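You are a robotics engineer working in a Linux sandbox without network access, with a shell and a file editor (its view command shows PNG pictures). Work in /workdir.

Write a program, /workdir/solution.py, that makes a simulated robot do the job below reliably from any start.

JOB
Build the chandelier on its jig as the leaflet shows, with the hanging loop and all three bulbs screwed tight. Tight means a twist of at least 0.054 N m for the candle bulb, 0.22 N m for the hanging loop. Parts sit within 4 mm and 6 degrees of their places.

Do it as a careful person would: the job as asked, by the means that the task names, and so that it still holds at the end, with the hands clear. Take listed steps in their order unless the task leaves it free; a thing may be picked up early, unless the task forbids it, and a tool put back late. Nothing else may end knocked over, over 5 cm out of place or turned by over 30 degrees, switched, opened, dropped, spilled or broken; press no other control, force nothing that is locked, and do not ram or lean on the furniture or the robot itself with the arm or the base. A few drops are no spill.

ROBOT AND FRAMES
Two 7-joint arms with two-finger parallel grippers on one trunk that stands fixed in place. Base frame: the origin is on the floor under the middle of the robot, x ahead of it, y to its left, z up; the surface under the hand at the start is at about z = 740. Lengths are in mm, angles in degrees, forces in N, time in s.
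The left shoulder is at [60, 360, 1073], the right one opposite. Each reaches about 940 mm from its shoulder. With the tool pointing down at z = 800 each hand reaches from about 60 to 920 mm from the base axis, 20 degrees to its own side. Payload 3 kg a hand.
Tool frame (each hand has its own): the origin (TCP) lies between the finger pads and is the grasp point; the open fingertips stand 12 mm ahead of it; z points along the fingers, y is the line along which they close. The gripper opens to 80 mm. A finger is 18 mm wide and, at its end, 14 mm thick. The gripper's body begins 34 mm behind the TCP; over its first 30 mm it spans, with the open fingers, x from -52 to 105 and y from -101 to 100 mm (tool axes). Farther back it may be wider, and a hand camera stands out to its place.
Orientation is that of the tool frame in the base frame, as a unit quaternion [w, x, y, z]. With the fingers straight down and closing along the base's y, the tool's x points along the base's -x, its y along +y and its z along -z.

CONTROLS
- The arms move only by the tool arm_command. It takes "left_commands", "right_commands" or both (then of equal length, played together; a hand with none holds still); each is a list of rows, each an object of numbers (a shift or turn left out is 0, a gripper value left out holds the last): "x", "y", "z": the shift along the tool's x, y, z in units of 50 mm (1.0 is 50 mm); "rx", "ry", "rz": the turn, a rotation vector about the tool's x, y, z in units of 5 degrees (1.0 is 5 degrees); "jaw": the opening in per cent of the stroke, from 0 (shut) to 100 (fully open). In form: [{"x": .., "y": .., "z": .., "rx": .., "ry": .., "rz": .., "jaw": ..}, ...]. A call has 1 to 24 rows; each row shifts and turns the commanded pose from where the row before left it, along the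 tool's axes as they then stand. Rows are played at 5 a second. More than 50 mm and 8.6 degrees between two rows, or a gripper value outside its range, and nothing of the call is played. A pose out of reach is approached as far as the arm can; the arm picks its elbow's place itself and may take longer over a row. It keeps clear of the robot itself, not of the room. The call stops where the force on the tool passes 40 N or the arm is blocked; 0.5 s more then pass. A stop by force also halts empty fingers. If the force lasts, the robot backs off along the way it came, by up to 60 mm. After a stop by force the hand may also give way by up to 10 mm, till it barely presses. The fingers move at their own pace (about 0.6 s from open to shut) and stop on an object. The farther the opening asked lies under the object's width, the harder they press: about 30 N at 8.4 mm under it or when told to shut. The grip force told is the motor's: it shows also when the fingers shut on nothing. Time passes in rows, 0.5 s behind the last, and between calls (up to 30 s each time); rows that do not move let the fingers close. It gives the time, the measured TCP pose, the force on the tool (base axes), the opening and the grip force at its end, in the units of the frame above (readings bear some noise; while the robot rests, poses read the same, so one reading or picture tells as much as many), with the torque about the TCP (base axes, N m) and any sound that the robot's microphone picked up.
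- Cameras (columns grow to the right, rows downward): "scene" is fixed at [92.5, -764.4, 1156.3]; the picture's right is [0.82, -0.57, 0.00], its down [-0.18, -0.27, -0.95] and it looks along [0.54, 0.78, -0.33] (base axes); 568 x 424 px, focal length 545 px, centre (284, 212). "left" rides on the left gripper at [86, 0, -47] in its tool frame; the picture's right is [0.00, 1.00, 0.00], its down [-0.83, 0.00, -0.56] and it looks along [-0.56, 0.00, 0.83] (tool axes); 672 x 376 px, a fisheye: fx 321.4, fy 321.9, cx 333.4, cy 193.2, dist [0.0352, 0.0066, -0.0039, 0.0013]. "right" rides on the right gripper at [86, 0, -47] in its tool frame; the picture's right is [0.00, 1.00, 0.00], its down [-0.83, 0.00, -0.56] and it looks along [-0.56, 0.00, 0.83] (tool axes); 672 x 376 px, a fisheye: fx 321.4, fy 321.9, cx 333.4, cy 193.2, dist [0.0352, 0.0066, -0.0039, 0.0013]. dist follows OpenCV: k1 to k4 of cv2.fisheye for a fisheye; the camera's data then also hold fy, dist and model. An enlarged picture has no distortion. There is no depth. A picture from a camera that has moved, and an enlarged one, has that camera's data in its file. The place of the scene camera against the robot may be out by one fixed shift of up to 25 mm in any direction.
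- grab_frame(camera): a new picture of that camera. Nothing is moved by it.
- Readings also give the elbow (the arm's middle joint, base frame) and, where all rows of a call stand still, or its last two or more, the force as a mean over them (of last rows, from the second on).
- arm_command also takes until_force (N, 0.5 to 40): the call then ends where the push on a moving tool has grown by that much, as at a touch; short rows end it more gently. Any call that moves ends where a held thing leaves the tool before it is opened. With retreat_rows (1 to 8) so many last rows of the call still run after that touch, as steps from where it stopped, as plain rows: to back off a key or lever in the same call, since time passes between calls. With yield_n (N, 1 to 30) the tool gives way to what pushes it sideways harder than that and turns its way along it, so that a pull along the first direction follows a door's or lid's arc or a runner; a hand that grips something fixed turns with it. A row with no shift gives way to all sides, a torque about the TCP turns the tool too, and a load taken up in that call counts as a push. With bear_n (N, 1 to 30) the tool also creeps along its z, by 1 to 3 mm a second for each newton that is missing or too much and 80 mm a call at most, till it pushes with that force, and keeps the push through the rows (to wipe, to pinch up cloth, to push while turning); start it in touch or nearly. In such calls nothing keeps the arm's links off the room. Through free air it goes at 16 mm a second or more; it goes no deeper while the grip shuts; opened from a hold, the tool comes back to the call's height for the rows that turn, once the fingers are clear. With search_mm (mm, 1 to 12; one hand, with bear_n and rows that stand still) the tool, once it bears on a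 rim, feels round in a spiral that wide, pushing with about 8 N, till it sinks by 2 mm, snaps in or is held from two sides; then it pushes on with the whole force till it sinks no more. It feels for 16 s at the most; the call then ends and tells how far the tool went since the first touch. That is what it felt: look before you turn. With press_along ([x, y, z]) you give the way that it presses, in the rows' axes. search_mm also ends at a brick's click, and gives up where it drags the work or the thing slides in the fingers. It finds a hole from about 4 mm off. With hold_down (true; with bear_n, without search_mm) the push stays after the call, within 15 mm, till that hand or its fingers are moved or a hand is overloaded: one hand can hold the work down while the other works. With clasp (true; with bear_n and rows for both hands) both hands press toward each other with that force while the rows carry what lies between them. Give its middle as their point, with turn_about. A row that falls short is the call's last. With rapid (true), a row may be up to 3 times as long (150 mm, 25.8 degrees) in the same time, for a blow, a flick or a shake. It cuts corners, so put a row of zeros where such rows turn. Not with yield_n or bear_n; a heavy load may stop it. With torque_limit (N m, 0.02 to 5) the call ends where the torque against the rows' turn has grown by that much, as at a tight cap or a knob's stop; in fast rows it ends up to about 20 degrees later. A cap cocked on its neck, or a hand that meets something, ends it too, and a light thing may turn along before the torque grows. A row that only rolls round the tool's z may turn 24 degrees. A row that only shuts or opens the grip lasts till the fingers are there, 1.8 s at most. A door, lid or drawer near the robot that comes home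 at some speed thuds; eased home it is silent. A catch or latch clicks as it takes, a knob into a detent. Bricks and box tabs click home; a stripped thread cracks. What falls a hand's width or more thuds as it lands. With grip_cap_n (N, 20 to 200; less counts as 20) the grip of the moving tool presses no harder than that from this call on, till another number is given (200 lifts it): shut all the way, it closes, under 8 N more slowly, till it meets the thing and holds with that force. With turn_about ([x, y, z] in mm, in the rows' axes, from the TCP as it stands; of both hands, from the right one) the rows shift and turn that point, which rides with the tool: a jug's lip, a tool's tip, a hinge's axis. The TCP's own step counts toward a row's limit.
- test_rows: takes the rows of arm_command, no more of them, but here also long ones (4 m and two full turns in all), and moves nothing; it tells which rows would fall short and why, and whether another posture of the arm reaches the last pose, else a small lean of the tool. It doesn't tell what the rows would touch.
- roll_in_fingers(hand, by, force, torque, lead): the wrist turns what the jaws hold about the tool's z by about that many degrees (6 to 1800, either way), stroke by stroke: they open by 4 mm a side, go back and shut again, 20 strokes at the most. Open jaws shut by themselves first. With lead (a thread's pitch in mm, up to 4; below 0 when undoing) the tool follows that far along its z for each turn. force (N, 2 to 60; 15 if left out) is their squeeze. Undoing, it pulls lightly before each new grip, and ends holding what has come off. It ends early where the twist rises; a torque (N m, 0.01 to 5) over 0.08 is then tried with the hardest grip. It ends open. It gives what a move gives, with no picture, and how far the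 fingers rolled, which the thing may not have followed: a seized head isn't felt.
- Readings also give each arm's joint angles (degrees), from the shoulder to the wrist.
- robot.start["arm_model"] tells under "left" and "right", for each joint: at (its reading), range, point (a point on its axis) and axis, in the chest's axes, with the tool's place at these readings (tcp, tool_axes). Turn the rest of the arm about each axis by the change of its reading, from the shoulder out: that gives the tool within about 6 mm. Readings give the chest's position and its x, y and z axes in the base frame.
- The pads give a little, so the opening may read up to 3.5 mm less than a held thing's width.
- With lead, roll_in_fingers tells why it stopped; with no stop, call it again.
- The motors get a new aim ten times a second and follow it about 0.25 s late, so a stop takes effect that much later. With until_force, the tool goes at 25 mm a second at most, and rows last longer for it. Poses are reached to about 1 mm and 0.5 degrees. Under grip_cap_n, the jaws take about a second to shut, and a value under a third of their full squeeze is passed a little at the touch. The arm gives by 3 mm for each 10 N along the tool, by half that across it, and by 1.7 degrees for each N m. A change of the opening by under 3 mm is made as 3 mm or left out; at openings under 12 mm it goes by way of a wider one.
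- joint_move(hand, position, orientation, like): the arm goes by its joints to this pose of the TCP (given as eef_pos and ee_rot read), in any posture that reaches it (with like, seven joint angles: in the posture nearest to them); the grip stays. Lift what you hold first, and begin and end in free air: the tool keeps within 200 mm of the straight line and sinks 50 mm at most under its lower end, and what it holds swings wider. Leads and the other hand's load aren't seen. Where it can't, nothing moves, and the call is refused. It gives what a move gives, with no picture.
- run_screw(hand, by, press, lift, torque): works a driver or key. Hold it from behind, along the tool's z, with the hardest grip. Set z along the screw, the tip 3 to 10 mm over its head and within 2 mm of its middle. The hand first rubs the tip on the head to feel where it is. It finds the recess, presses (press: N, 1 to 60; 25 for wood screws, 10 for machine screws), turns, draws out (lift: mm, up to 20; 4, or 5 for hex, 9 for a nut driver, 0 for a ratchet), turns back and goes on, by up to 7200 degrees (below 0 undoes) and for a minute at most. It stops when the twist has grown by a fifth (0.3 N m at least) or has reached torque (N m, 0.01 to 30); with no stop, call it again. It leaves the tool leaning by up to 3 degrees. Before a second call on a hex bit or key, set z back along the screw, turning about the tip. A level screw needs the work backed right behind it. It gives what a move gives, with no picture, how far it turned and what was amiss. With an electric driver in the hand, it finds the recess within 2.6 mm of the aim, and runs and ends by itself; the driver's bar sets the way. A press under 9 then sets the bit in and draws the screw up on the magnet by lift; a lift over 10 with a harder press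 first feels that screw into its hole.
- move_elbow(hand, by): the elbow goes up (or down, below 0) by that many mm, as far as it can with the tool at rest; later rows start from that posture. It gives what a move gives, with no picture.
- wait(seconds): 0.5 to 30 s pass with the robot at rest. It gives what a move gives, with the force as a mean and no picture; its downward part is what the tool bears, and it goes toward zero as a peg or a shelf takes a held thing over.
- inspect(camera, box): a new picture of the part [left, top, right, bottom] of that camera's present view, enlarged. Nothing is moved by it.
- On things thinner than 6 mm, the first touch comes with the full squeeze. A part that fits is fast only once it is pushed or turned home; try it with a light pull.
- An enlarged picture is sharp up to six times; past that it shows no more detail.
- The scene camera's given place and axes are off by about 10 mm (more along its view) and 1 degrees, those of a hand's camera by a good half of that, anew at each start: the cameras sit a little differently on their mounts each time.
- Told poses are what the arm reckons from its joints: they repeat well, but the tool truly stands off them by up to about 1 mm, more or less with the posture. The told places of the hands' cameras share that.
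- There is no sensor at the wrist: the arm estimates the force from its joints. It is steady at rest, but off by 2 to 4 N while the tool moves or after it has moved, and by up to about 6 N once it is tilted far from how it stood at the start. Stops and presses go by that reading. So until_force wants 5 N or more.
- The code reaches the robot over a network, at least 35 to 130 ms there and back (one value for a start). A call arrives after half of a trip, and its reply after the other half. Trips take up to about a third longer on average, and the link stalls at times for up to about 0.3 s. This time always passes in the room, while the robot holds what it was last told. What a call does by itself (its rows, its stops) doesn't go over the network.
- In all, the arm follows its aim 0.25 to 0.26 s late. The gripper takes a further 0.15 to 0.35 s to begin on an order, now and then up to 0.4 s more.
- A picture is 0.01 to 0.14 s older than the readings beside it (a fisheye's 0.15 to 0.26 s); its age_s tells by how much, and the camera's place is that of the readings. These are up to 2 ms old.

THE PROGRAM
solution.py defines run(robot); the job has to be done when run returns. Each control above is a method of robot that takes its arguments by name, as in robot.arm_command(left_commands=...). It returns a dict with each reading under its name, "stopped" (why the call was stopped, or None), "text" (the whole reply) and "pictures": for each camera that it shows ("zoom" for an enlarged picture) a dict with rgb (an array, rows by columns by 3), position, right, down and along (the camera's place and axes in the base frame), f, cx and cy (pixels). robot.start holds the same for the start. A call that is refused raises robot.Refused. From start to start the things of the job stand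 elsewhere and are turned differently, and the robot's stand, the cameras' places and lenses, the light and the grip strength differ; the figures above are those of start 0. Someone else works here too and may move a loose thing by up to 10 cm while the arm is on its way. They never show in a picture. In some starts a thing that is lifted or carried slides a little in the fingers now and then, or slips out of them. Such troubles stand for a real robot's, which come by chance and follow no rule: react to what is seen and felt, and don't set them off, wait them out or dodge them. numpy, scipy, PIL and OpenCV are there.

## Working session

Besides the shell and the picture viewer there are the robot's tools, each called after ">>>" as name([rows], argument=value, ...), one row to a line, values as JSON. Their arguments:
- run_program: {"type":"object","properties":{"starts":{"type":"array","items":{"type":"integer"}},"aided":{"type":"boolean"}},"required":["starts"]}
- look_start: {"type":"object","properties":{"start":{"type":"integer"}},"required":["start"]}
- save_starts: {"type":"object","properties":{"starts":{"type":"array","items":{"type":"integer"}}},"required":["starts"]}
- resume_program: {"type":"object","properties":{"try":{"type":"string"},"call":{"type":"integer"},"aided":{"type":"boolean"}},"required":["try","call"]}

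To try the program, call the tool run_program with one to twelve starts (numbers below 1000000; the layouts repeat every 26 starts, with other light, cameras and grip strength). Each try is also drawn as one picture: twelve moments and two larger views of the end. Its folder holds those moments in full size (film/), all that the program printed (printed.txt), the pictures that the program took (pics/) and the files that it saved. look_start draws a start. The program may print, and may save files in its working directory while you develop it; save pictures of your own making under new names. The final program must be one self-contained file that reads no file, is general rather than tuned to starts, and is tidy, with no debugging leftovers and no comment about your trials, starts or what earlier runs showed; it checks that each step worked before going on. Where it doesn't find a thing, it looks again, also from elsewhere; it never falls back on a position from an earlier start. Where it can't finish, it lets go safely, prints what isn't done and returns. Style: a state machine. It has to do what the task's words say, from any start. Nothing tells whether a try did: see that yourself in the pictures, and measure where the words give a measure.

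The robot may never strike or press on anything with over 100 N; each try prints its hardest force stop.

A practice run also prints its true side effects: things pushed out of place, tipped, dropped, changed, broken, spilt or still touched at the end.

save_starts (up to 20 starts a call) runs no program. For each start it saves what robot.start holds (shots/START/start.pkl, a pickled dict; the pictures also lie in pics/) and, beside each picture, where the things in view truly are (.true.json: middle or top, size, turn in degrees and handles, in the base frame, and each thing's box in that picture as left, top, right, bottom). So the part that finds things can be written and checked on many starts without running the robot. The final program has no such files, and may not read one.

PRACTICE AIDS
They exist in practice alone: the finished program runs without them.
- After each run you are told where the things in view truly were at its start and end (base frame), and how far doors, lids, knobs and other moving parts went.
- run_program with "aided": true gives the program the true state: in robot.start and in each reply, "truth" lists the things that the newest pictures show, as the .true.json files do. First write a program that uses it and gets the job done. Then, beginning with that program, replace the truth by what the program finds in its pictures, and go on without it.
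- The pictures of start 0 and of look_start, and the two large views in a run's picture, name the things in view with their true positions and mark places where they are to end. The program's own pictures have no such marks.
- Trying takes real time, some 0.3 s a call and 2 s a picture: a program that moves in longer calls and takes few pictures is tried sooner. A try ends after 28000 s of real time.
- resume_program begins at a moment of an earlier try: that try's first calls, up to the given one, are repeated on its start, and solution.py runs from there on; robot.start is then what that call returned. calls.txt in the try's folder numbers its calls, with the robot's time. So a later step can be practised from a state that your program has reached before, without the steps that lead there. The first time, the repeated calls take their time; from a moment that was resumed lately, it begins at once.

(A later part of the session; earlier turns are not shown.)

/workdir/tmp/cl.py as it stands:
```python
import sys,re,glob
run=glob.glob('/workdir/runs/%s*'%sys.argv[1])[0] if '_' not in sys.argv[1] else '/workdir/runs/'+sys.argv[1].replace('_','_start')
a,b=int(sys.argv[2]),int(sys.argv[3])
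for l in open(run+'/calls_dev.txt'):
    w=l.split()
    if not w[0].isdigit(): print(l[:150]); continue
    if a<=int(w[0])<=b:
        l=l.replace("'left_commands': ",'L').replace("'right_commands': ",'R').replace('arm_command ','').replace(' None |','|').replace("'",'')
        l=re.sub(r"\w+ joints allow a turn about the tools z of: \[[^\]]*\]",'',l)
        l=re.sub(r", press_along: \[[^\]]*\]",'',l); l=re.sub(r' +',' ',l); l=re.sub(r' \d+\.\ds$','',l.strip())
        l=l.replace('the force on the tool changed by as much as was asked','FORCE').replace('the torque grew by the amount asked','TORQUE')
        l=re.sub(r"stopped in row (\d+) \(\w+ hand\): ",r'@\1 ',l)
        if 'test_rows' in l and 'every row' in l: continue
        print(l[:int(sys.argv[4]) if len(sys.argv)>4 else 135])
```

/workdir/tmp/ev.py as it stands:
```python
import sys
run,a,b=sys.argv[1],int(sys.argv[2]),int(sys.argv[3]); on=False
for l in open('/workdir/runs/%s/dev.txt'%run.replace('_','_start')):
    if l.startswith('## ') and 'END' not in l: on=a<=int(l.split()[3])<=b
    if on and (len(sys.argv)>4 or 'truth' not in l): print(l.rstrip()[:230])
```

>>> run_program(starts=[62,67,72,73,74,76,77], aided=true)

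```text
start 62: the program ran to its end; ended at 2565 s after 1752 calls; force stops 0; side effects: none; picture: runs/041_start62/film.png
truly, at the start (base frame, mm): chandelier arm middle [767.0, 310.0, 803.0], turned -180.0 degrees; brass cup middle [555.0, 45.0, 747.0], turned -118.0 degrees; candle sleeve middle [507.0, 252.0, 765.0], turned 84.0 degrees; glass shade middle [811.0, -108.0, 795.0], turned -159.0 degrees; chandelier arm middle [767.0, 380.0, 803.0], turned -180.0 degrees; brass cup middle [599.0, 373.0, 747.0], turned -106.0 degrees; candle sleeve middle [542.0, 201.0, 765.0], turned 26.0 degrees; glass shade middle [899.0, 82.0, 795.0], turned 12.0 degrees; chandelier arm middle [767.0, 450.0, 803.0], turned -180.0 degrees; brass cup middle [649.0, 248.0, 747.0], turned 137.0 degrees; candle sleeve middle [737.0, 231.0, 765.0], turned -6.0 degrees; glass shade middle [650.0, -230.0, 795.0], turned -47.0 degrees; hub cover middle [570.0, -80.0, 755.0], turned 63.0 degrees; stem column middle [812.0, -4.0, 777.0], turned -134.0 degrees; brass collar middle [545.0, -208.0, 752.0], turned -126.0 degrees; candle bulb middle [906.0, 162.0, 757.0], turned 115.0 degrees
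truly, at the end (base frame, mm): chandelier arm middle [787.0, 100.0, 818.0], turned 0.0 degrees; brass cup middle [648.0, 208.0, 825.0], turned -166.0 degrees; candle sleeve middle [834.0, 100.0, 846.0], turned -94.0 degrees; glass shade middle [647.0, -7.0, 875.0], turned -59.0 degrees; chandelier arm middle [672.0, 167.0, 819.0], turned 120.0 degrees; brass cup middle [834.0, 101.0, 823.0], turned 85.0 degrees; candle sleeve middle [648.0, 208.0, 847.0], turned -42.0 degrees; glass shade middle [646.0, 209.0, 877.0], turned 33.0 degrees; chandelier arm middle [672.0, 33.0, 818.0], turned -119.0 degrees; brass cup middle [648.0, -8.0, 823.0], turned -171.0 degrees; candle sleeve middle [648.0, -8.0, 846.0], turned -23.0 degrees; glass shade middle [834.0, 101.0, 875.0], turned 114.0 degrees; hub cover middle [709.0, 101.0, 827.0], turned 74.0 degrees; stem column middle [710.0, 100.0, 879.0], turned -175.0 degrees; brass collar middle [710.0, 100.0, 929.0], turned -45.0 degrees; candle bulb middle [648.0, 209.0, 892.0], turned -76.0 degrees
R 321 PUT_ASIDE hub the loop is not where it should be
R 644 SCREW loop there is no room to turn the loop
R 1232 HAND_OVER bulb the hands would touch each other
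R 1234 HAND_OVER bulb the hands would touch each other
R 1236 HAND_OVER bulb the hands would touch each other
R 1451 FETCH bulb there is no room for the hand at the bulb
The chandelier is built.

start 67: the program ran to its end; ended at 2394 s after 1656 calls; force stops 0; side effects: none; picture: runs/041_start67/film.png
truly, at the start (base frame, mm): chandelier arm middle [717.0, 160.0, 803.0], turned -180.0 degrees; brass cup middle [602.0, 245.0, 747.0], turned -100.0 degrees; candle sleeve middle [772.0, -65.0, 765.0], turned -9.0 degrees; glass shade middle [770.0, -138.0, 795.0], turned -39.0 degrees; chandelier arm middle [717.0, 230.0, 803.0], turned -180.0 degrees; brass cup middle [507.0, 260.0, 747.0], turned 126.0 degrees; candle sleeve middle [611.0, 319.0, 765.0], turned -136.0 degrees; glass shade middle [867.0, -138.0, 795.0], turned 100.0 degrees; chandelier arm middle [717.0, 300.0, 803.0], turned -180.0 degrees; brass cup middle [815.0, 43.0, 747.0], turned 79.0 degrees; candle sleeve middle [687.0, 76.0, 765.0], turned 23.0 degrees; glass shade middle [771.0, -284.0, 795.0], turned -131.0 degrees; hub cover middle [587.0, -334.0, 755.0], turned -18.0 degrees; stem column middle [819.0, -457.0, 777.0], turned 126.0 degrees; brass collar middle [478.0, -317.0, 752.0], turned 76.0 degrees; candle bulb middle [532.0, -96.0, 757.0], turned 1.0 degrees
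truly, at the end (base frame, mm): chandelier arm middle [738.0, -49.0, 818.0], turned 1.0 degrees; brass cup middle [597.0, -156.0, 825.0], turned 150.0 degrees; candle sleeve middle [785.0, -49.0, 846.0], turned 143.0 degrees; glass shade middle [596.0, 58.0, 876.0], turned 81.0 degrees; chandelier arm middle [621.0, -116.0, 819.0], turned -121.0 degrees; brass cup middle [597.0, 57.0, 824.0], turned 138.0 degrees; candle sleeve middle [597.0, 58.0, 846.0], turned 137.0 degrees; glass shade middle [597.0, -156.0, 877.0], turned -80.0 degrees; chandelier arm middle [621.0, 17.0, 818.0], turned 120.0 degrees; brass cup middle [785.0, -49.0, 824.0], turned -179.0 degrees; candle sleeve middle [597.0, -156.0, 847.0], turned 174.0 degrees; glass shade middle [786.0, -50.0, 876.0], turned -31.0 degrees; hub cover middle [660.0, -49.0, 827.0], turned -148.0 degrees; stem column middle [661.0, -50.0, 879.0], turned -146.0 degrees; brass collar middle [661.0, -50.0, 929.0], turned 146.0 degrees; candle bulb middle [786.0, -48.0, 891.0], turned -122.0 degrees
R 1279 SCREW bulb the left arm did not get through: out of reach
R 1591 INSERT shade the place is out of the camera's sight
R 1597 INSERT shade the place is out of the camera's sight
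R 1603 INSERT shade the place is out of the camera's sight
The chandelier is built.

start 72: the program ran to its end; ended at 2231 s after 1515 calls; force stops 0; side effects: none; picture: runs/041_start72/film.png
truly, at the start (base frame, mm): chandelier arm middle [617.0, 210.0, 803.0], turned -180.0 degrees; brass cup middle [402.0, -48.0, 747.0], turned -117.0 degrees; candle sleeve middle [466.0, 317.0, 765.0], turned 106.0 degrees; glass shade middle [678.0, 109.0, 795.0], turned 152.0 degrees; chandelier arm middle [617.0, 280.0, 803.0], turned -180.0 degrees; brass cup middle [387.0, 135.0, 747.0], turned 178.0 degrees; candle sleeve middle [467.0, 232.0, 765.0], turned 107.0 degrees; glass shade middle [699.0, -240.0, 795.0], turned -138.0 degrees; chandelier arm middle [617.0, 350.0, 803.0], turned -180.0 degrees; brass cup middle [400.0, 353.0, 747.0], turned -172.0 degrees; candle sleeve middle [465.0, 120.0, 765.0], turned -108.0 degrees; glass shade middle [669.0, -478.0, 795.0], turned 14.0 degrees; hub cover middle [451.0, -267.0, 755.0], turned -62.0 degrees; stem column middle [885.0, -241.0, 777.0], turned 21.0 degrees; brass collar middle [586.0, -131.0, 752.0], turned 173.0 degrees; candle bulb middle [413.0, -137.0, 757.0], turned 154.0 degrees
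truly, at the end (base frame, mm): chandelier arm middle [522.0, 67.0, 818.0], turned 120.0 degrees; brass cup middle [499.0, 108.0, 824.0], turned -125.0 degrees; candle sleeve middle [498.0, 108.0, 847.0], turned 88.0 degrees; glass shade middle [499.0, 109.0, 876.0], turned 72.0 degrees; chandelier arm middle [521.0, -67.0, 818.0], turned -120.0 degrees; brass cup middle [684.0, 0.0, 823.0], turned 99.0 degrees; candle sleeve middle [685.0, 0.0, 846.0], turned 148.0 degrees; glass shade middle [686.0, 0.0, 875.0], turned -119.0 degrees; chandelier arm middle [638.0, -1.0, 818.0], turned 0.0 degrees; brass cup middle [498.0, -109.0, 823.0], turned 21.0 degrees; candle sleeve middle [498.0, -108.0, 846.0], turned 94.0 degrees; glass shade middle [497.0, -111.0, 875.0], turned 44.0 degrees; hub cover middle [560.0, 0.0, 827.0], turned 108.0 degrees; stem column middle [560.0, 0.0, 879.0], turned -60.0 degrees; brass collar middle [560.0, 0.0, 929.0], turned 91.0 degrees; candle bulb middle [497.0, -109.0, 891.0], turned 147.0 degrees
The chandelier is built.

start 73: the program ran to its end; ended at 1343 s after 977 calls; force stops 0; side effects: none; picture: runs/041_start73/film.png
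truly, at the start (base frame, mm): chandelier arm middle [517.0, 60.0, 803.0], turned -180.0 degrees; brass cup middle [335.0, 286.0, 747.0], turned 180.0 degrees; candle sleeve middle [345.0, -19.0, 765.0], turned 98.0 degrees; glass shade middle [566.0, -436.0, 795.0], turned 14.0 degrees; chandelier arm middle [517.0, 130.0, 803.0], turned -180.0 degrees; brass cup middle [537.0, -24.0, 747.0], turned 173.0 degrees; candle sleeve middle [288.0, -68.0, 765.0], turned 146.0 degrees; glass shade middle [290.0, -318.0, 795.0], turned 117.0 degrees; chandelier arm middle [517.0, 200.0, 803.0], turned -180.0 degrees; brass cup middle [266.0, 110.0, 747.0], turned 140.0 degrees; candle sleeve middle [469.0, -12.0, 765.0], turned 179.0 degrees; glass shade middle [393.0, -372.0, 795.0], turned -70.0 degrees; hub cover middle [320.0, -190.0, 755.0], turned -43.0 degrees; stem column middle [754.0, -217.0, 777.0], turned 146.0 degrees; brass collar middle [393.0, -462.0, 752.0], turned 144.0 degrees; candle bulb middle [599.0, -301.0, 757.0], turned -14.0 degrees
truly, at the end (base frame, mm): chandelier arm middle [421.0, -217.0, 818.0], turned -120.0 degrees; brass cup middle [335.0, 286.0, 747.0], turned 180.0 degrees; candle sleeve middle [345.0, -19.0, 765.0], turned 98.0 degrees; glass shade middle [566.0, -436.0, 795.0], turned 14.0 degrees; chandelier arm middle [538.0, -149.0, 818.0], turned 0.0 degrees; brass cup middle [537.0, -24.0, 747.0], turned 173.0 degrees; candle sleeve middle [288.0, -68.0, 765.0], turned 146.0 degrees; glass shade middle [290.0, -318.0, 795.0], turned 117.0 degrees; chandelier arm middle [421.0, -82.0, 818.0], turned 120.0 degrees; brass cup middle [266.0, 110.0, 747.0], turned 140.0 degrees; candle sleeve middle [537.0, -67.0, 756.0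], turned -87.0 degrees; glass shade middle [393.0, -372.0, 795.0], turned -70.0 degrees; hub cover middle [459.0, -149.0, 827.0], turned -72.0 degrees; stem column middle [460.0, -150.0, 880.0], turned 76.0 degrees; brass collar middle [460.0, -149.0, 929.0], turned -166.0 degrees; candle bulb middle [599.0, -301.0, 757.0], turned -14.0 degrees
R 293 FETCH arm the right arm did not get through: stopped in row 3 (right h
R 390 FETCH arm the arm is not where it should be
R 449 HAND_OVER arm the right camera does not see the arm
R 474 HAND_OVER arm the right camera does not see the arm
R 498 HAND_OVER arm the right camera does not see the arm
R 591 FETCH cover the left wrist has flipped over
R 716 HAND_OVER loop the left arm did not get through: stopped in row 3 (left han
R 729 HAND_OVER loop the left arm did not get through: stopped in row 3 (left han
R 732 HAND_OVER loop the left arm did not get through: stopped in row 4 (left han
R 779 HAND_OVER loop the left arm did not get through: stopped in row 5 (left han
R 791 HAND_OVER loop the left arm did not get through: stopped in row 5 (left han
R 805 HAND_OVER loop the left arm did not get through: stopped in row 4 (left han
R 851 HAND_OVER loop the left arm did not get through: stopped in row 5 (left han
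R 864 HAND_OVER loop the left arm did not get through: stopped in row 6 (left han
R 878 HAND_OVER loop the left arm did not get through: stopped in row 5 (left han
R 926 HAND_OVER loop the left arm did not get through: stopped in row 5 (left han
R 940 HAND_OVER loop the left arm did not get through: stopped in row 5 (left han
Stopped: the left arm did not get through: stopped in row 6 (left hand): the arm was blocked (forearm on something outside); the commanded pose is now the measured one. Not done: loop, cup, cup, cup, sleeve, sleeve, sleeve, bulb, bulb, bulb, shade, shade, shade.

start 74: the program ran to its end; ended at 2146 s after 1418 calls; force stops 0; side effects: none; picture: runs/041_start74/film.png
truly, at the start (base frame, mm): chandelier arm middle [617.0, 310.0, 803.0], turned -180.0 degrees; brass cup middle [478.0, 250.0, 747.0], turned -133.0 degrees; candle sleeve middle [605.0, 235.0, 765.0], turned -29.0 degrees; glass shade middle [406.0, -307.0, 795.0], turned -91.0 degrees; chandelier arm middle [617.0, 380.0, 803.0], turned -180.0 degrees; brass cup middle [482.0, 413.0, 747.0], turned -78.0 degrees; candle sleeve middle [454.0, 50.0, 765.0], turned 16.0 degrees; glass shade middle [738.0, -112.0, 795.0], turned -96.0 degrees; chandelier arm middle [617.0, 450.0, 803.0], turned -180.0 degrees; brass cup middle [465.0, 520.0, 747.0], turned -95.0 degrees; candle sleeve middle [715.0, 199.0, 765.0], turned -37.0 degrees; glass shade middle [704.0, 68.0, 795.0], turned 75.0 degrees; hub cover middle [854.0, -123.0, 755.0], turned 115.0 degrees; stem column middle [640.0, -1.0, 777.0], turned 40.0 degrees; brass collar middle [376.0, -7.0, 752.0], turned 96.0 degrees; candle bulb middle [457.0, -16.0, 757.0], turned 27.0 degrees
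truly, at the end (base frame, mm): chandelier arm middle [523.0, 168.0, 819.0], turned 118.0 degrees; brass cup middle [502.0, 209.0, 825.0], turned 157.0 degrees; candle sleeve middle [685.0, 100.0, 846.0], turned 5.0 degrees; glass shade middle [685.0, 98.0, 875.0], turned 8.0 degrees; chandelier arm middle [522.0, 33.0, 818.0], turned -119.0 degrees; brass cup middle [500.0, -9.0, 824.0], turned -134.0 degrees; candle sleeve middle [500.0, -9.0, 846.0], turned -100.0 degrees; glass shade middle [503.0, 210.0, 877.0], turned 15.0 degrees; chandelier arm middle [638.0, 100.0, 818.0], turned 0.0 degrees; brass cup middle [685.0, 100.0, 823.0], turned -82.0 degrees; candle sleeve middle [501.0, 209.0, 847.0], turned -97.0 degrees; glass shade middle [500.0, -11.0, 876.0], turned -155.0 degrees; hub cover middle [560.0, 100.0, 827.0], turned 25.0 degrees; stem column middle [560.0, 100.0, 879.0], turned 48.0 degrees; brass collar middle [560.0, 100.0, 929.0], turned 61.0 degrees; candle bulb middle [686.0, 100.0, 891.0], turned 96.0 degrees
The chandelier is built.

start 76: the program ran to its end; ended at 2413 s after 1549 calls; force stops 0; side effects: none; picture: runs/041_start76/film.png
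truly, at the start (base frame, mm): chandelier arm middle [667.0, 110.0, 803.0], turned -180.0 degrees; brass cup middle [540.0, 130.0, 747.0], turned -69.0 degrees; candle sleeve middle [509.0, 228.0, 765.0], turned 89.0 degrees; glass shade middle [788.0, -57.0, 795.0], turned 161.0 degrees; chandelier arm middle [667.0, 180.0, 803.0], turned -180.0 degrees; brass cup middle [501.0, 21.0, 747.0], turned -105.0 degrees; candle sleeve middle [421.0, 132.0, 765.0], turned -13.0 degrees; glass shade middle [603.0, -562.0, 795.0], turned 45.0 degrees; chandelier arm middle [667.0, 250.0, 803.0], turned -180.0 degrees; brass cup middle [599.0, 379.0, 747.0], turned 77.0 degrees; candle sleeve middle [438.0, -76.0, 765.0], turned 59.0 degrees; glass shade middle [731.0, -459.0, 795.0], turned -15.0 degrees; hub cover middle [713.0, -244.0, 755.0], turned 83.0 degrees; stem column middle [514.0, -114.0, 777.0], turned 151.0 degrees; brass collar middle [528.0, -381.0, 752.0], turned 172.0 degrees; candle bulb middle [886.0, -210.0, 756.0], turned -47.0 degrees
truly, at the end (base frame, mm): chandelier arm middle [687.0, -99.0, 819.0], turned 1.0 degrees; brass cup middle [548.0, -207.0, 824.0], turned -99.0 degrees; candle sleeve middle [546.0, 6.0, 847.0], turned 100.0 degrees; glass shade middle [547.0, 6.0, 876.0], turned -29.0 degrees; chandelier arm middle [572.0, -167.0, 818.0], turned -120.0 degrees; brass cup middle [733.0, -98.0, 825.0], turned -172.0 degrees; candle sleeve middle [733.0, -97.0, 848.0], turned -141.0 degrees; glass shade middle [548.0, -207.0, 876.0], turned 95.0 degrees; chandelier arm middle [570.0, -34.0, 818.0], turned 121.0 degrees; brass cup middle [546.0, 6.0, 824.0], turned 69.0 degrees; candle sleeve middle [548.0, -207.0, 847.0], turned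 111.0 degrees; glass shade middle [733.0, -98.0, 877.0], turned 175.0 degrees; hub cover middle [610.0, -100.0, 827.0], turned -69.0 degrees; stem column middle [610.0, -100.0, 879.0], turned 73.0 degrees; brass collar middle [610.0, -100.0, 929.0], turned 25.0 degrees; candle bulb middle [548.0, -208.0, 892.0], turned 67.0 degrees
R 634 INSERT cup the right arm did not get through: stopped in row 10 (right 
The chandelier is built.

start 77: the program ran to its end; ended at 2168 s after 1533 calls; force stops 0; side effects: none; picture: runs/041_start77/film.png
truly, at the start (base frame, mm): chandelier arm middle [617.0, 160.0, 803.0], turned -180.0 degrees; brass cup middle [466.0, 300.0, 747.0], turned -85.0 degrees; candle sleeve middle [384.0, -169.0, 765.0], turned 6.0 degrees; glass shade middle [682.0, -411.0, 795.0], turned 88.0 degrees; chandelier arm middle [617.0, 230.0, 803.0], turned -180.0 degrees; brass cup middle [560.0, 422.0, 747.0], turned 168.0 degrees; candle sleeve middle [717.0, 43.0, 765.0], turned -70.0 degrees; glass shade middle [715.0, -67.0, 795.0], turned 123.0 degrees; chandelier arm middle [617.0, 300.0, 803.0], turned -180.0 degrees; brass cup middle [442.0, 200.0, 747.0], turned -94.0 degrees; candle sleeve middle [470.0, 27.0, 765.0], turned 120.0 degrees; glass shade middle [465.0, -399.0, 795.0], turned -137.0 degrees; hub cover middle [693.0, -291.0, 755.0], turned 89.0 degrees; stem column middle [404.0, -243.0, 777.0], turned -66.0 degrees; brass collar middle [540.0, -505.0, 752.0], turned 61.0 degrees; candle bulb middle [397.0, -493.0, 757.0], turned -111.0 degrees
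truly, at the end (base frame, mm): chandelier arm middle [522.0, -117.0, 818.0], turned -120.0 degrees; brass cup middle [498.0, 58.0, 824.0], turned -133.0 degrees; candle sleeve middle [498.0, -158.0, 846.0], turned 37.0 degrees; glass shade middle [686.0, -48.0, 875.0], turned 87.0 degrees; chandelier arm middle [522.0, 17.0, 818.0], turned 119.0 degrees; brass cup middle [499.0, -158.0, 823.0], turned -160.0 degrees; candle sleeve middle [498.0, 58.0, 847.0], turned -88.0 degrees; glass shade middle [499.0, -159.0, 875.0], turned -46.0 degrees; chandelier arm middle [638.0, -50.0, 818.0], turned 0.0 degrees; brass cup middle [685.0, -49.0, 823.0], turned 129.0 degrees; candle sleeve middle [685.0, -49.0, 846.0], turned -49.0 degrees; glass shade middle [498.0, 57.0, 876.0], turned 114.0 degrees; hub cover middle [560.0, -49.0, 827.0], turned 80.0 degrees; stem column middle [560.0, -50.0, 879.0], turned 32.0 degrees; brass collar middle [560.0, -50.0, 929.0], turned 111.0 degrees; candle bulb middle [499.0, 59.0, 892.0], turned -35.0 degrees
The chandelier is built.
```

```bash
cd /workdir/tmp; python3 ev.py 041_73 280 720 | grep -v "^   fit.*, " | cut -c1-210 | head -120
```

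```text
## plan call 281 t 415.4 arm
   PLAN arm [468.1  60.  747.9] right az -90 tilt 10 Hold(height=101, width=17, aside=0) right seat 3.9
## fetch call 281 t 415.4 arm
   fit arm [288] at [469.2  60.  747.8] d [ 1.  -0.  -0.2] r [ 0.  -0.  -0.4] score 0.63
## recover call 293 t 432.8 arm TROUBLE: the right arm did not get through: stopped in row 3 (right hand): the held thing left the tool; the commanded pose is now the measured one
## search call 294 t 433.9 arm
## plan call 329 t 493.6 arm
   PLAN arm [468.1 130.3 747.7] left az -90 tilt 10 Hold(height=101, width=17, aside=0) left seat 5.1
## fetch call 329 t 493.6 arm
   fit arm [336] at [469.5 129.4 747.8] d [ 1.4 -0.9  0.1] r [ 0. -0.  0.] score 0.64
   fit arm [342] at [468.7 130.3 782.9] d [ 0.6  0.8 -0.3] r [ 0.3 -0.1 -0.3] score 0.67
   fit arm [342] at [468.8 130.4 782.8] d [ 0.6  0.9 -0.4] r [ 0.3 -0.1 -0.4] score 0.67
## insert call 342 t 511.8 arm
   fit arm [348] at [ 582.3 -148.6  804.7] d [-0.6  1.7 -0.1] r [ 0.   0.  -0.1] score 0.65
   fit arm [348] at [ 582.3 -148.5  804.8] d [-0.6  1.8 -0. ] r [-0.   0.  -0.1] score 0.66
   fit hub [349] at [ 458.7 -150.4  739.9] d [-0.4 -0.1 -0.1] r [-0.1 -0.2  0.4] score 0.80
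   fit arm [357] at [ 582.1 -150.   761.9] d [-0.5 -0.4 -0.6] r [-0.4  1.6 -0.3] score 0.64
   fit arm [357] at [ 582.2 -149.9  762.1] d [-0.4 -0.3 -3.4] r [-0.4  1.5 -0.3] score 0.63
## plan call 357 t 532.3 arm
   PLAN arm [467.6 200.7 747.8] left az 90 tilt 0 Hold(height=101, width=17, aside=0) left seat 7.3
## fetch call 357 t 532.3 arm
   fit arm [364] at [468.  200.4 748. ] d [ 0.4 -0.3  0.2] r [-0.  -0.   0.3] score 0.60
   fit arm [370] at [467.1 199.8 782.9] d [-0.  -0.7 -0.1] r [-0.3 -0.4  0.4] score 0.68
   fit arm [370] at [467.1 199.8 782.8] d [-0.  -0.8 -0.2] r [-0.3 -0.4  0.5] score 0.68
## insert call 370 t 547.6 arm
   fit arm [375] at [395.3 -42.2 804.6] d [-1.2  0.5  0.1] r [0.1 0.2 0. ] score 0.65
   fit arm [375] at [395.3 -42.3 804.6] d [-1.2  0.5  0.1] r [0.1 0.1 0.1] score 0.65
   fit hub [376] at [ 460.1 -149.6  740.1] d [1.4 0.8 0.2] r [0.  0.5 0. ] score 0.84
   fit arm [384] at [396.8 -43.5 761.3] d [-0.8 -1.  -1.2] r [-1.4 -0.6  0.6] score 0.63
   fit arm [384] at [397.  -43.  762.3] d [-0.5 -0.5 -3.2] r [-1.1 -0.8  0.5] score 0.51
## plan call 384 t 564.4 arm
   PLAN arm [467.6 200.7 747.6] left az 90 tilt 0 Hold(height=101, width=17, aside=0) left seat 2.3
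## fetch call 384 t 564.4 arm
   fit arm [390] at [465.5 203.5 747.2] d [-2.1  2.8 -0.5] r [0.  0.  0.6] score 0.15
## recover call 390 t 571.5 arm TROUBLE: the arm is not where it should be
## search call 391 t 572.8 arm
   fit arm [] at [ 398.8 -257.3  762.5] d [0. 0. 0.] r [0. 0. 0.] score 0.00
   fit arm [] at [ 398.8 -257.3  766.5] d [0. 0. 0.] r [0. 0. 0.] score 0.00
   fit arm [] at [ 398.8 -257.3  770.5] d [0. 0. 0.] r [0. 0. 0.] score 0.00
   fit arm [] at [ 398.8 -257.3  774.5] d [0. 0. 0.] r [0. 0. 0.] score 0.00
   fit arm [] at [ 398.8 -257.3  778.5] d [0. 0. 0.] r [0. 0. 0.] score 0.00
   fit arm [] at [ 398.8 -257.3  782.5] d [0. 0. 0.] r [0. 0. 0.] score 0.00
## plan call 418 t 611.0 arm
   PLAN arm [471.2  69.  753.8] left az 91 tilt 17 Hold(height=68, width=17, aside=0) right seat 22.5
## fetch call 418 t 611.0 arm
   fit arm [424] at [472.8  68.  748.4] d [ 1.6 -1.  -5.4] r [-4.2 -2.5 -1.4] score 0.43
   fit arm [430] at [474.1  67.7 781.8] d [ 1.3 -0.7 -1.1] r [-1.1 -0.1 -1.5] score 0.32
   fit arm [430] at [474.1  67.4 781.8] d [ 1.3 -0.9 -1.1] r [-1.1 -0.1 -1.5] score 0.32
   fit arm [430] at [493.6  65.5 792.8] d [ 3.4 -1.5  5.9] r [-0.4 -1.7 -6.3] score 0.22
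   fit arm [430] at [457.4  65.8 779.7] d [ 2.1  0.6 -0.1] r [ 1.6 -0.9  0.7] score 0.29
   fit arm [430] at [504.7  61.5 786.8] d [-2.   0.5 -4.7] r [-2.   0.5  0.5] score 0.24
   fit arm [430] at [441.2  61.2 777.7] d [ 2.2  3.7 -0.2] r [ 4.3 -0.9 -1. ] score 0.16
   fit arm [430] at [470.8  67.9 807.1] d [ 1.7 -1.5  6.6] r [ 4.1 -0.9 -1.8] score 0.16
   fit arm [430] at [488.1  65.7 798. ] d [ 1.7 -2.4 -6.3] r [-1.7  0.4 -1. ] score 0.24
   fit arm [430] at [453.5  68.2 800.9] d [1.6 2.  3.7] r [ 3.8 -1.  -0.6] score 0.22
   fit arm [430] at [508.5  54.1 803.2] d [ 5.7 -8.  -5.2] r [-0.4 -0.3 -8.5] score 0.21
   fit arm [430] at [441.6  65.  792.5] d [ 5.6  6.4 -2.3] r [ 1.8 -0.8 -2.3] score 0.17
   fit arm [430] at [475.6  61.3 762.1] d [-0.7 -1.3 -4.1] r [-2.   0.7  0.4] score 0.24
   fit arm [430] at [496.1  57.2 771.8] d [ 2.4 -4.   1.5] r [-1.5 -1.  -2.1] score 0.21
   fit arm [430] at [459.2  57.1 763.7] d [ 0.2 -2.4  0.3] r [-3.3  0.  -1.9] score 0.24
   fit arm [430] at [510.8  54.3 777.9] d [ 1.  -1.2  2.5] r [-1.   0.9 -1.9] score 0.20
   fit arm [430] at [450.6  59.9 767.3] d [7.8 7.8 5.2] r [ 6.5 -2.2 -4.9] score 0.21
   fit arm [430] at [468.   59.5 827. ] d [ 2.3 -6.4  9.1] r [ 5.6 -1.6 -3.1] score 0.18
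   fit arm [430] at [479.8  69.2 827.4] d [-2.7  4.8  6. ] r [1.  0.2 4.5] score 0.21
   fit arm [430] at [451.8  65.1 814.4] d [ 2.7  2.4 -0.1] r [ 0.5  0.4 -0.8] score 0.24
   fit arm [430] at [496.9  60.7 820.5] d [-1.4  2.  -4.2] r [-1.1  0.8  0.9] score 0.20
   fit arm [430] at [436.9  57.4 810.7] d [ 2.9  2.2 -0.8] r [-2.1 -0.5 -1. ] score 0.22
   fit arm [430] at [478.9  53.8 748. ] d [-0.9  1.2 -3.5] r [-1.7  0.6  0.1] score 0.25
   fit arm [430] at [498.8  52.  765.1] d [2.4 0.7 9.5] r [ 0.7 -1.5 -0.3] score 0.22
   fit arm [430] at [464.9  46.3 747.8] d [ 2.  -3.3 -1.2] r [-4.7  0.1 -2.9] score 0.23
   fit arm [430] at [512.5  45.9 763.5] d [ 0.6 -0.   2.3] r [1.6 0.1 1.3] score 0.21
   fit arm [430] at [446.5  38.7 749.6] d [-0.6 -3.9  1.2] r [-3.8  0.1 -1.6] score 0.20
## hand_over call 430 t 623.6 arm
   fit arm [439] at [309.1  43.2 797.4] d [ 0.6 -0.9 -0. ] r [-0.5 -0.3 -0.3] score 0.28
   fit arm [439] at [307.6  45.5 795.5] d [-0.8  1.4 -2. ] r [-0.3  0.7 -0.2] score 0.30
   fit arm [439] at [323.5  40.  797. ] d [-2.8 -2.7 -2.3] r [-1.2 -0.7 -0.3] score 0.21
   fit arm [439] at [290.3  42.6 797.5] d [-0.5  0.2 -1.8] r [-0.5  0.7  2.3] score 0.21
   fit arm [439] at [338.8  45.5 800.6] d [-4.   7.1 -3.7] r [1.5 3.9 2.8] score 0.15
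   fit arm [439] at [271.7  34.5 801.1] d [-2.5 -3.2 -3.4] r [-1.7  0.9  0.3] score 0.17
   fit arm [439] at [309.5  62.4 818.6] d [1.1 6.3 7.8] r [ 6.3 -1.3 -0.2] score 0.17
   fit arm [439] at [322.5  51.1 805.3] d [-3.5 -3.5 -7.1] r [-3.6  0.7  0.9] score 0.13
   fit arm [439] at [290.3  52.8 810.5] d [-0.5 -1.5 -1.9] r [1.4 1.9 3.4] score 0.24
   fit arm [439] at [343.2  50.2 815.2] d [ 0.7  0.4 -1.8] r [1.1 1.  1.4] score 0.25
   fit arm [439] at [279.5  52.1 809.8] d [ 5.   2.9 -7.3] r [ 2.  -2.3 -1.9] score 0.20
   fit arm [439] at [307.4  27.1 784.2] d [-1.2 -2.  -3.6] r [-2.8  0.2  1.2] score 0.22
   fit arm [439] at [328.8  16.4 790.5] d [  2.7 -11.5   0.9] r [-7.2 -1.4 -0.6] score 0.23
   fit arm [439] at [295.1  32.6 790.4] d [4.  5.1 0.8] r [ 2.5 -2.  -0.6] score 0.17
   fit arm [439] at [339.4  21.8 795.6] d [-3.1 -2.2  0.6] r [ 0.9 -0.1 -1.1] score 0.22
   fit arm [439] at [275.   24.5 797. ] d [0.2 1.2 1.9] r [1.1 1.  0.7] score 0.18
   fit arm [439] at [309.1  71.4 835.6] d [0.8 7.1 8.8] r [ 5.8 -1.1 -0.1] score 0.17
   fit arm [439] at [330.8  64.1 840.5] d [ 5.4  1.4 12.4] r [ 6.2 -5.1 -4.1] score 0.21
   fit arm [439] at [294.   63.  820.1] d [ 2.7  0.7 -8.1] r [-3.3 -0.7 -0.6] score 0.21
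   fit arm [439] at [342.3  56.1 833.4] d [ 1.  -1.5  1.2] r [-1.3 -1.3 -1. ] score 0.27
   fit arm [439] at [278.8  59.5 831.2] d [ 3.3  2.5 -1.2] r [-0.2 -1.3 -0.7] score 0.20
   fit arm [439] at [308.3  15.3 778.8] d [-0.4  3.3 -3.4] r [ 0.4 -0.   0.2] score 0.21
   fit arm [439] at [321.7  18.9 785.1] d [-4.   7.9  1. ] r [5.6 3.9 4.3] score 0.20
   fit arm [439] at [293.2  13.6 785.5] d [1.3 2.9 1.3] r [ 1.2 -1.5 -1.9] score 0.21
   fit arm [439] at [341.2   4.3 791.1] d [-0.2 -3.4  1.3] r [-4.4 -0.6  0.2] score 0.17
   fit arm [439] at [276.4   2.3 790.6] d [ 0.2 -4.8  0.7] r [-4.  -0.  -0.2] score 0.22
   fit arm [449] at [308.2  45.  799.2] d [-0.9  1.8  1.7] r [1.1 0.6 0.3] score 0.23
   fit arm [449] at [309.6  51.7 806.8] d [ 0.5 -1.5 -0.7] r [-0.5 -0.7 -0.4] score 0.24
   fit arm [449] at [309.3  29.9 789. ] d [ 0.2 -1.4 -0.7] r [-0.6 -0.2  0.6] score 0.18
   fit arm [449] at [308.5  58.8 814.2] d [-0.6 -2.2 -5.3] r [-2.3 -0.4  1.1] score 0.22
   fit arm [449] at [309.6  18.  785.4] d [ 0.5 -0.   0.8] r [0.5 0.1 0.4] score 0.16
   fit arm [449] at [306.7  66.3 830.8] d [-2.4  0.3 -1.9] r [-1.1 -0.5  0.1] score 0.28
   fit arm [449] at [309.6   2.3 782. ] d [ 0.4 -1.6 -0.3] r [-0.3  0.2  0.1] score 0.16
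## recover call 449 t 656.5 arm TROUBLE: the right camera does not see the arm
## hand_over call 450 t 658.8 arm
   fit arm [464] at [307.8  43.4 795.9] d [-1.  -0.1 -2.3] r [-1.1  0.9  0.3] score 0.31
   fit arm [464] at [308.1  43.9 795.7] d [-0.7  0.4 -2.5] r [-1.1  0.8  0.1] score 0.31
   fit arm [464] at [323.6  38.2 796.6] d [-2.9 -3.9 -3.2] r [-2.2  0.2 -0.2] score 0.22
   fit arm [464] at [291.8  38.1 797. ] d [ 0.5 -3.8 -2.9] r [-4.2  0.2 -1.7] score 0.18
   fit arm [464] at [338.2  44.5 801.1] d [-4.7  6.9 -3.6] r [0.7 4.9 3.5] score 0.15
   fit arm [464] at [276.1  39.  810.1] d [1.3 1.6 5. ] r [-1.  -0.5 -0.7] score 0.21
   fit arm [464] at [310.4  62.  820.7] d [1.5 6.4 9.4] r [ 6.6 -2.1 -0.2] score 0.19
   fit arm [464] at [320.2  53.3 806.5] d [-6.2 -0.6 -6.2] r [-1.4  1.5  1. ] score 0.27
   fit arm [464] at [291.9  54.3 810.7] d [ 0.4  0.5 -2.3] r [0.3 1.4 1.7] score 0.20
   fit arm [464] at [344.5  38.1 817. ] d [  1.8 -11.   -0.3] r [-2.4 -4.8 -4.8] score 0.22
   fit arm [464] at [278.7  49.1 811.3] d [ 3.5  0.3 -6.5] r [ 1.7 -1.6  0.1] score 0.21
   fit arm [464] at [312.9  21.1 788.8] d [ 4.  -7.5  0.2] r [-5.9 -3.1 -2. ] score 0.25
```

View /workdir/runs/041_start73/film.png

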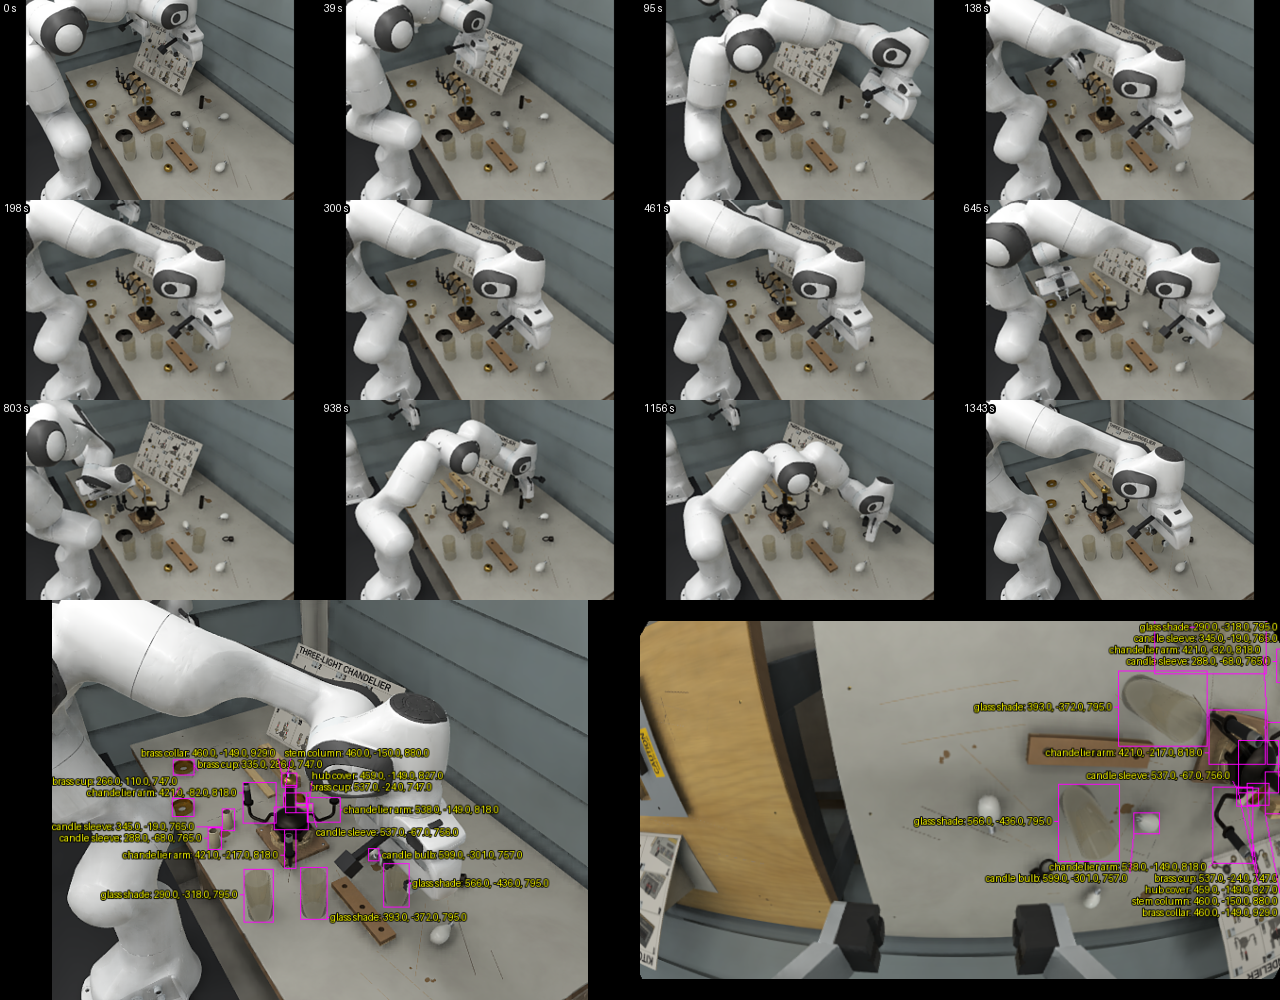

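```bash
cd /workdir/tmp; python3 cl.py 041_73 700 733 330 | cut -c1-330 | grep -v "^[0-9]* inspect"; python3 cl.py 041_73 768 780 330 | grep -v inspect; python3 ev.py 041_73 280 720 | grep -v "^   fit" | cut -c1-160 | tail -40
```

```text
700 1015.1 {R1} p [ 726.7 -479.8 753.5] F [-1.4 -0.2 1.4] M [-0.2, -0.01, 0.0] w 24.9 38.2 None q [-11, 49, 1, 94, -2, 37, -138] e [347, -416, 1218] |
701 1016.3 {R3} p [ 725.8 -480.1 788.7] F [-0.4 0.8 -0.7] M [-0.3, 0.05, -0.23] w 24.9 37.9 None q [-12, 45, 2, 96, -2, 40, -138] e [336, -415, 1239] |
703 1017.7 {L1} p [ 400.9 321.4 1079.8] F [-0.1 -0.1 -1.2] M [-0.02, 0.07, 0.11] w 51.7 0.0 None q [2, -38, 4, 153, 2, 65, 4] e [-69, 360, 1373] |
705 1020.2 {R9} p [ 635. -376.2 889.2] F [-0.3 1. -0.7] M [-0.46, 0.07, 0.03] w 24.9 37.8 None q [-11, 20, 8, 121, 12, 40, -134] e [243, -385, 1343] |
706 1022.5 {R8} p [ 508.3 -230.1 947.4] F [-0.8 -0.6 -1.4] M [-0.2, -0.07, -0.21] w 24.9 38.0 None q [-9, -3, 20, 144, 40, 42, -130] e [124, -342, 1393] |
707 1024.5 {R7} p [381.7 -84.7 945. ] F [ 0.5 0.7 -1.6] M [-0.17, 0.32, 0.02] w 24.9 37.9 None q [8, -14, 28, 157, 79, 38, -129] e [52, -322, 1397] |
708 1025.7 joint_move {hand: right, position: [381.7, -84.7, 945.0], orientation: [-0.2558873064567943, 0.7116865710829592, -0.6147292713708145, -0.22390139314969504], like: [21.663217816501103, -12.36844568748021, 13.8, 156.80215010483502, 77.04987782526354, 35.30897027906764, -128.5890041814235]} p [381.4 -84.6 944.8] F [ 0.2 
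709 1026.8 joint_move {hand: right, position: [381.7, -84.7, 945.0], orientation: [-0.2558873064567943, 0.7116865710829592, -0.6147292713708145, -0.22390139314969504], like: [35.67059958603401, -12.073785347094404, 5.08716076720112e-23, 157.0227981042771, 75.04755307329317, 32.65947603027549, -127.69774522480073]} p [381.8 -84.9
710 1028.5 {R6} p [309.2 -0.1 925.8] F [ 0.9 -0.4 -2.4] M [-0.08, 0.28, 0.1] w 24.9 37.9 None q [44, -7, 9, 156, 109, 30, -140] e [81, -322, 1397] |
711 1029.5 joint_move {hand: right, position: [309.2, -0.1, 925.8], orientation: [-0.294013083873355, 0.65502914944574, -0.635028259386328, -0.2850126833466197], like: [52.52404019602821, -7.084111281073225, 1.1011428314305904e-19, 155.58308601286424, 109.14142171476993, 28.752331550274256, -140.49242153341459]} p [309.2 -0.1 92
712 1031.2 {R6} p [308.9 -0.5 888.4] F [ 0.3 0.1 -0.9] M [-0.22, 0.12, -0.13] w 24.9 38.1 None q [50, 0, 1, 154, 116, 31, -150] e [110, -297, 1389] |
715 1033.8 {L8} p [ 353.3 213.8 1022.9] F [ 1.3 0.2 -1.8] M [-0.15, 0.18, 0.0] w 51.7 0.0 None q [26, -42, -9, 167, 22, 49, -36] e [-72, 439, 1361] |
716 1034.8 {L8} p [ 344.7 194.2 1012.2] F [-0.3 -1.9 -0.9] M [0.23, -0.04, 0.09] w 51.7 0.0 @3 the arm was blocked (forearm on something outside); the commanded pose is now the measured one q [31, -42, -12, 170, 26, 44, -44] e [-62, 454, 1361] | the left forearm leant on something, up to 40 N stops so far: 1 @3 the arm was block
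717 1035.9 wait {seconds: 0.5} p [308.6 -0.9 888.6] F [ 0.5 0.6 -2.2] M [-0.25, 0.14, 0.08] w 24.9 38.1 None q [50, 0, 2, 154, 116, 31, -150] e [110, -297, 1389] | the left forearm leant on something, up to 19 N stops so far: 1
719 1037.8 {L6} p [ 376.9 268.5 1055.2] F [ 0.2 -1. -0.9] M [0.2, -0.03, -0.01] w 51.7 0.0 None q [13, -41, -2, 159, 12, 60, -15] e [-80, 396, 1366] | the left forearm leant on something, up to 23 N stops so far: 1
720 1039.4 {L5} p [ 401.8 322.6 1078.6] F [ 1.1 -0.9 -2.1] M [0.16, -0.04, 0.02] w 51.7 0.1 None q [2, -38, 4, 153, 3, 65, 4] e [-68, 359, 1374] | stops so far: 1
721 1041.1 {L6} p [ 401.7 322.6 1078.7] F [ 1.1 -0.9 -2.1] M [0.15, -0.03, 0.02] w 51.7 0.0 None q [2, -38, 4, 153, 3, 65, 4] e [-68, 359, 1373] | stops so far: 1
722 1041.9 {L1} p [ 401.7 322.6 1078.7] F [ 1.1 -1. -2.1] M [0.16, -0.03, 0.02] w 51.7 0.1 None q [2, -38, 4, 153, 3, 65, 4] e [-68, 359, 1373] | stops so far: 1
724 1043.5 {R4} p [309.7 0.7 925. ] F [ 0.1 0.4 -1.9] M [-0.14, 0.08, -0.12] w 24.7 38.2 None q [50, -7, 2, 155, 109, 29, -140] e [86, -324, 1397] | stops so far: 1
725 1045.2 {R6} p [309.3 0.3 888.7] F [ 0.8 -0.4 -1. ] M [-0.16, 0.19, 0.05] w 24.7 37.8 None q [50, 0, 2, 154, 116, 31, -149] e [110, -296, 1389] | stops so far: 1
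728 1047.7 {L8} p [ 353.9 215.8 1022.5] F [ 1.5 -2.1 -2.6] M [0.32, 0.0, 0.06] w 51.7 0.3 None q [26, -42, -9, 167, 22, 49, -37] e [-71, 437, 1362] | stops so far: 1
729 1048.7 {L8} p [ 345.2 193.7 1011. ] F [-1.9 -3.7 -1.4] M [0.31, -0.3, 0.12] w 51.7 0.2 @3 the arm was blocked (forearm on something outside); the commanded pose is now the measured one q [32, -42, -12, 169, 27, 44, -46] e [-58, 453, 1363] | the left forearm leant on something, up to 27 N stops so far: 2 @3 the arm was blocke
730 1049.8 wait {seconds: 0.5} p [309. -0.1 888.9] F [ 0.2 0.9 -1.9] M [-0.31, 0.14, 0.03] w 24.7 38.0 None q [50, 0, 2, 154, 116, 31, -149] e [110, -296, 1389] | the left forearm leant on something, up to 15 N stops so far: 2
732 1051.1 {L6} p [ 346.8 198.1 1016.6] F [ 1.2 -0.6 -1.2] M [0.12, -0.04, 0.03] w 51.7 0.1 @4 the arm was blocked; the commanded pose is now the measured one q [30, -42, -12, 169, 26, 45, -44] e [-65, 452, 1360] | the left forearm leant on something, up to 20 N stops so far: 3 @4 the arm was blocked; the commanded pose is now t
733 1052.2 wait {seconds: 0.5} p [309.3 0.2 888.8] F [ 1.1 1.6 -2.1] M [-0.29, 0.27, 0.09] w 24.7 37.7 None q [50, 0, 2, 154, 116, 31, -149] e [110, -296, 1389] | stops so far: 3
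768 1093.2 {R9} p [ 631.4 -375.5 888.2] F [ 0.6 0.6 -0.7] M [-0.31, 0.1, 0.09] w 25.1 37.7 None q [-6, 19, 2, 122, 15, 41, -133] e [242, -375, 1344] | stops so far: 3
769 1095.3 {R8} p [ 505.9 -229.1 945.9] F [-0.2 1.6 -2.1] M [-0.32, 0.04, -0.12] w 25.1 37.8 None q [-3, -3, 14, 144, 40, 41, -128] e [122, -343, 1393] | stops so far: 3
770 1097.3 {R7} p [379.5 -83.2 945.4] F [ 1.4 -0.3 -2.1] M [-0.14, 0.25, 0.01] w 25.1 38.3 None q [14, -13, 22, 157, 79, 37, -127] e [55, -329, 1398] | stops so far: 3
771 1098.4 joint_move {hand: right, position: [379.5, -83.2, 945.4], orientation: [-0.2538878063788936, 0.6996908049812027, -0.627722607897422, -0.2278992907653061], like: [24.852014202087297, -12.48894558450823, 11.15, 157.0605810435583, 77.38100759717504, 34.550454947764386, -126.65638159850053]} p [379.1 -83.3 945.1] F [ 0.5 
772 1099.4 joint_move {hand: right, position: [379.5, -83.2, 945.4], orientation: [-0.2538878063788936, 0.6996908049812027, -0.627722607897422, -0.2278992907653061], like: [36.17202662048756, -12.303655091628553, -6.617444900424222e-24, 157.2369032846195, 75.75892236839125, 32.376327966055555, -125.94576116993589]} p [379.6 -83.
773 1101.2 {R6} p [308.8 -0. 925.5] F [ 0.6 -0.5 -3. ] M [-0.04, 0.16, -0.02] w 25.1 37.9 None q [44, -7, 9, 156, 109, 30, -138] e [81, -322, 1397] | stops so far: 3
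774 1102.1 joint_move {hand: right, position: [308.8, 0.0, 925.5], orientation: [0.28897933871589626, -0.6419541019225102, 0.6469537444608474, 0.2929790527465661], like: [52.423941819576974, -7.0794422460815705, -6.606856988583543e-20, 155.58014833874563, 109.33981288793719, 29.031827569825424, -138.4053893406476]} p [308.7 0.2 
775 1103.8 {R6} p [309.3 -0.4 889. ] F [ 1. 1.2 -1.2] M [-0.35, 0.29, 0.09] w 25.1 37.9 None q [50, 0, 2, 154, 116, 32, -147] e [110, -297, 1390] | stops so far: 3
778 1106.1 {L6} p [ 375.6 259.1 1048.5] F [ 0.8 0.1 -1.7] M [-0.02, 0.14, 0.08] w 51.7 0.0 None q [19, -41, -7, 161, 10, 57, -20] e [-74, 417, 1365] | stops so far: 3
779 1108.3 {L6} p [ 358.8 217. 1023.5] F [ 1.4 -0.8 -2.3] M [-0.04, 0.07, -0.02] w 51.7 0.0 @5 the arm was blocked (forearm on something outside); the commanded pose is now the measured one q [27, -41, -11, 166, 20, 49, -42] e [-65, 440, 1364] | the left forearm leant on something, up to 26 N stops so far: 4 @5 the arm was block
780 1109.3 wait {seconds: 0.5} p [309.2 -0.4 889. ] F [ 1.1 -0.5 -1.5] M [-0.1, 0.26, 0.07] w 25.1 38.1 None q [50, 0, 2, 154, 116, 32, -147] e [110, -297, 1390] | stops so far: 4
## fetch call 384 t 564.4 arm
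## recover call 390 t 571.5 arm TROUBLE: the arm is not where it should be
## search call 391 t 572.8 arm
## plan call 418 t 611.0 arm
   PLAN arm [471.2  69.  753.8] left az 91 tilt 17 Hold(height=68, width=17, aside=0) right seat 22.5
## fetch call 418 t 611.0 arm
## hand_over call 430 t 623.6 arm
## recover call 449 t 656.5 arm TROUBLE: the right camera does not see the arm
## hand_over call 450 t 658.8 arm
## recover call 474 t 695.4 arm TROUBLE: the right camera does not see the arm
## hand_over call 475 t 697.6 arm
## recover call 498 t 733.3 arm TROUBLE: the right camera does not see the arm
## put_back call 499 t 735.5 arm
## plan call 519 t 765.7 arm
   PLAN arm [343.7 187.7 749.8] left az 96 tilt 0 Hold(height=68, width=17, aside=0) right seat 4.9
## fetch call 519 t 765.7 arm
## hand_over call 531 t 777.7 arm
## insert call 555 t 814.5 arm
## plan call 575 t 839.1 arm
   PLAN cover [ 318.5 -191.1  739.5] left az -50 tilt 45 Hold(height=33.5, width=24, aside=0) left seat 12.6
## fetch call 575 t 839.1 cover
## recover call 591 t 864.3 cover TROUBLE: the left wrist has flipped over
## plan call 592 t 865.3 cover
   PLAN cover [ 318.5 -191.1  739.5] right az -50 tilt 45 Hold(height=33.5, width=24, aside=0) right seat 12.9
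## fetch call 592 t 865.3 cover
## insert call 616 t 901.7 cover
## plan call 631 t 927.5 cover
   PLAN column [ 753.3 -216.3  740. ] right az -20 tilt 0 Hold(height=71, width=22, aside=0) right seat 3.3
## fetch call 631 t 927.5 column
## insert call 644 t 942.4 column
## plan call 660 t 966.3 column
   PLAN collar [ 391.9 -463.4  740. ] right az -50 tilt 10 Hold(height=14, width=36, aside=0) right seat 3.5
## fetch call 660 t 966.3 collar
## insert call 674 t 982.5 collar
## plan call 689 t 1000.9 collar
   PLAN loop [ 730.6 -485.4  756.6] right az -51 tilt 0 Hold(height=7, width=26, aside=0) left seat 4.0
## fetch call 689 t 1000.9 loop
## hand_over call 702 t 1016.3 loop
## recover call 716 t 1034.8 loop TROUBLE: the left arm did not get through: stopped in row 3 (left hand): the arm was blocked (forearm on something outside); t
## hand_over call 717 t 1035.9 loop
```

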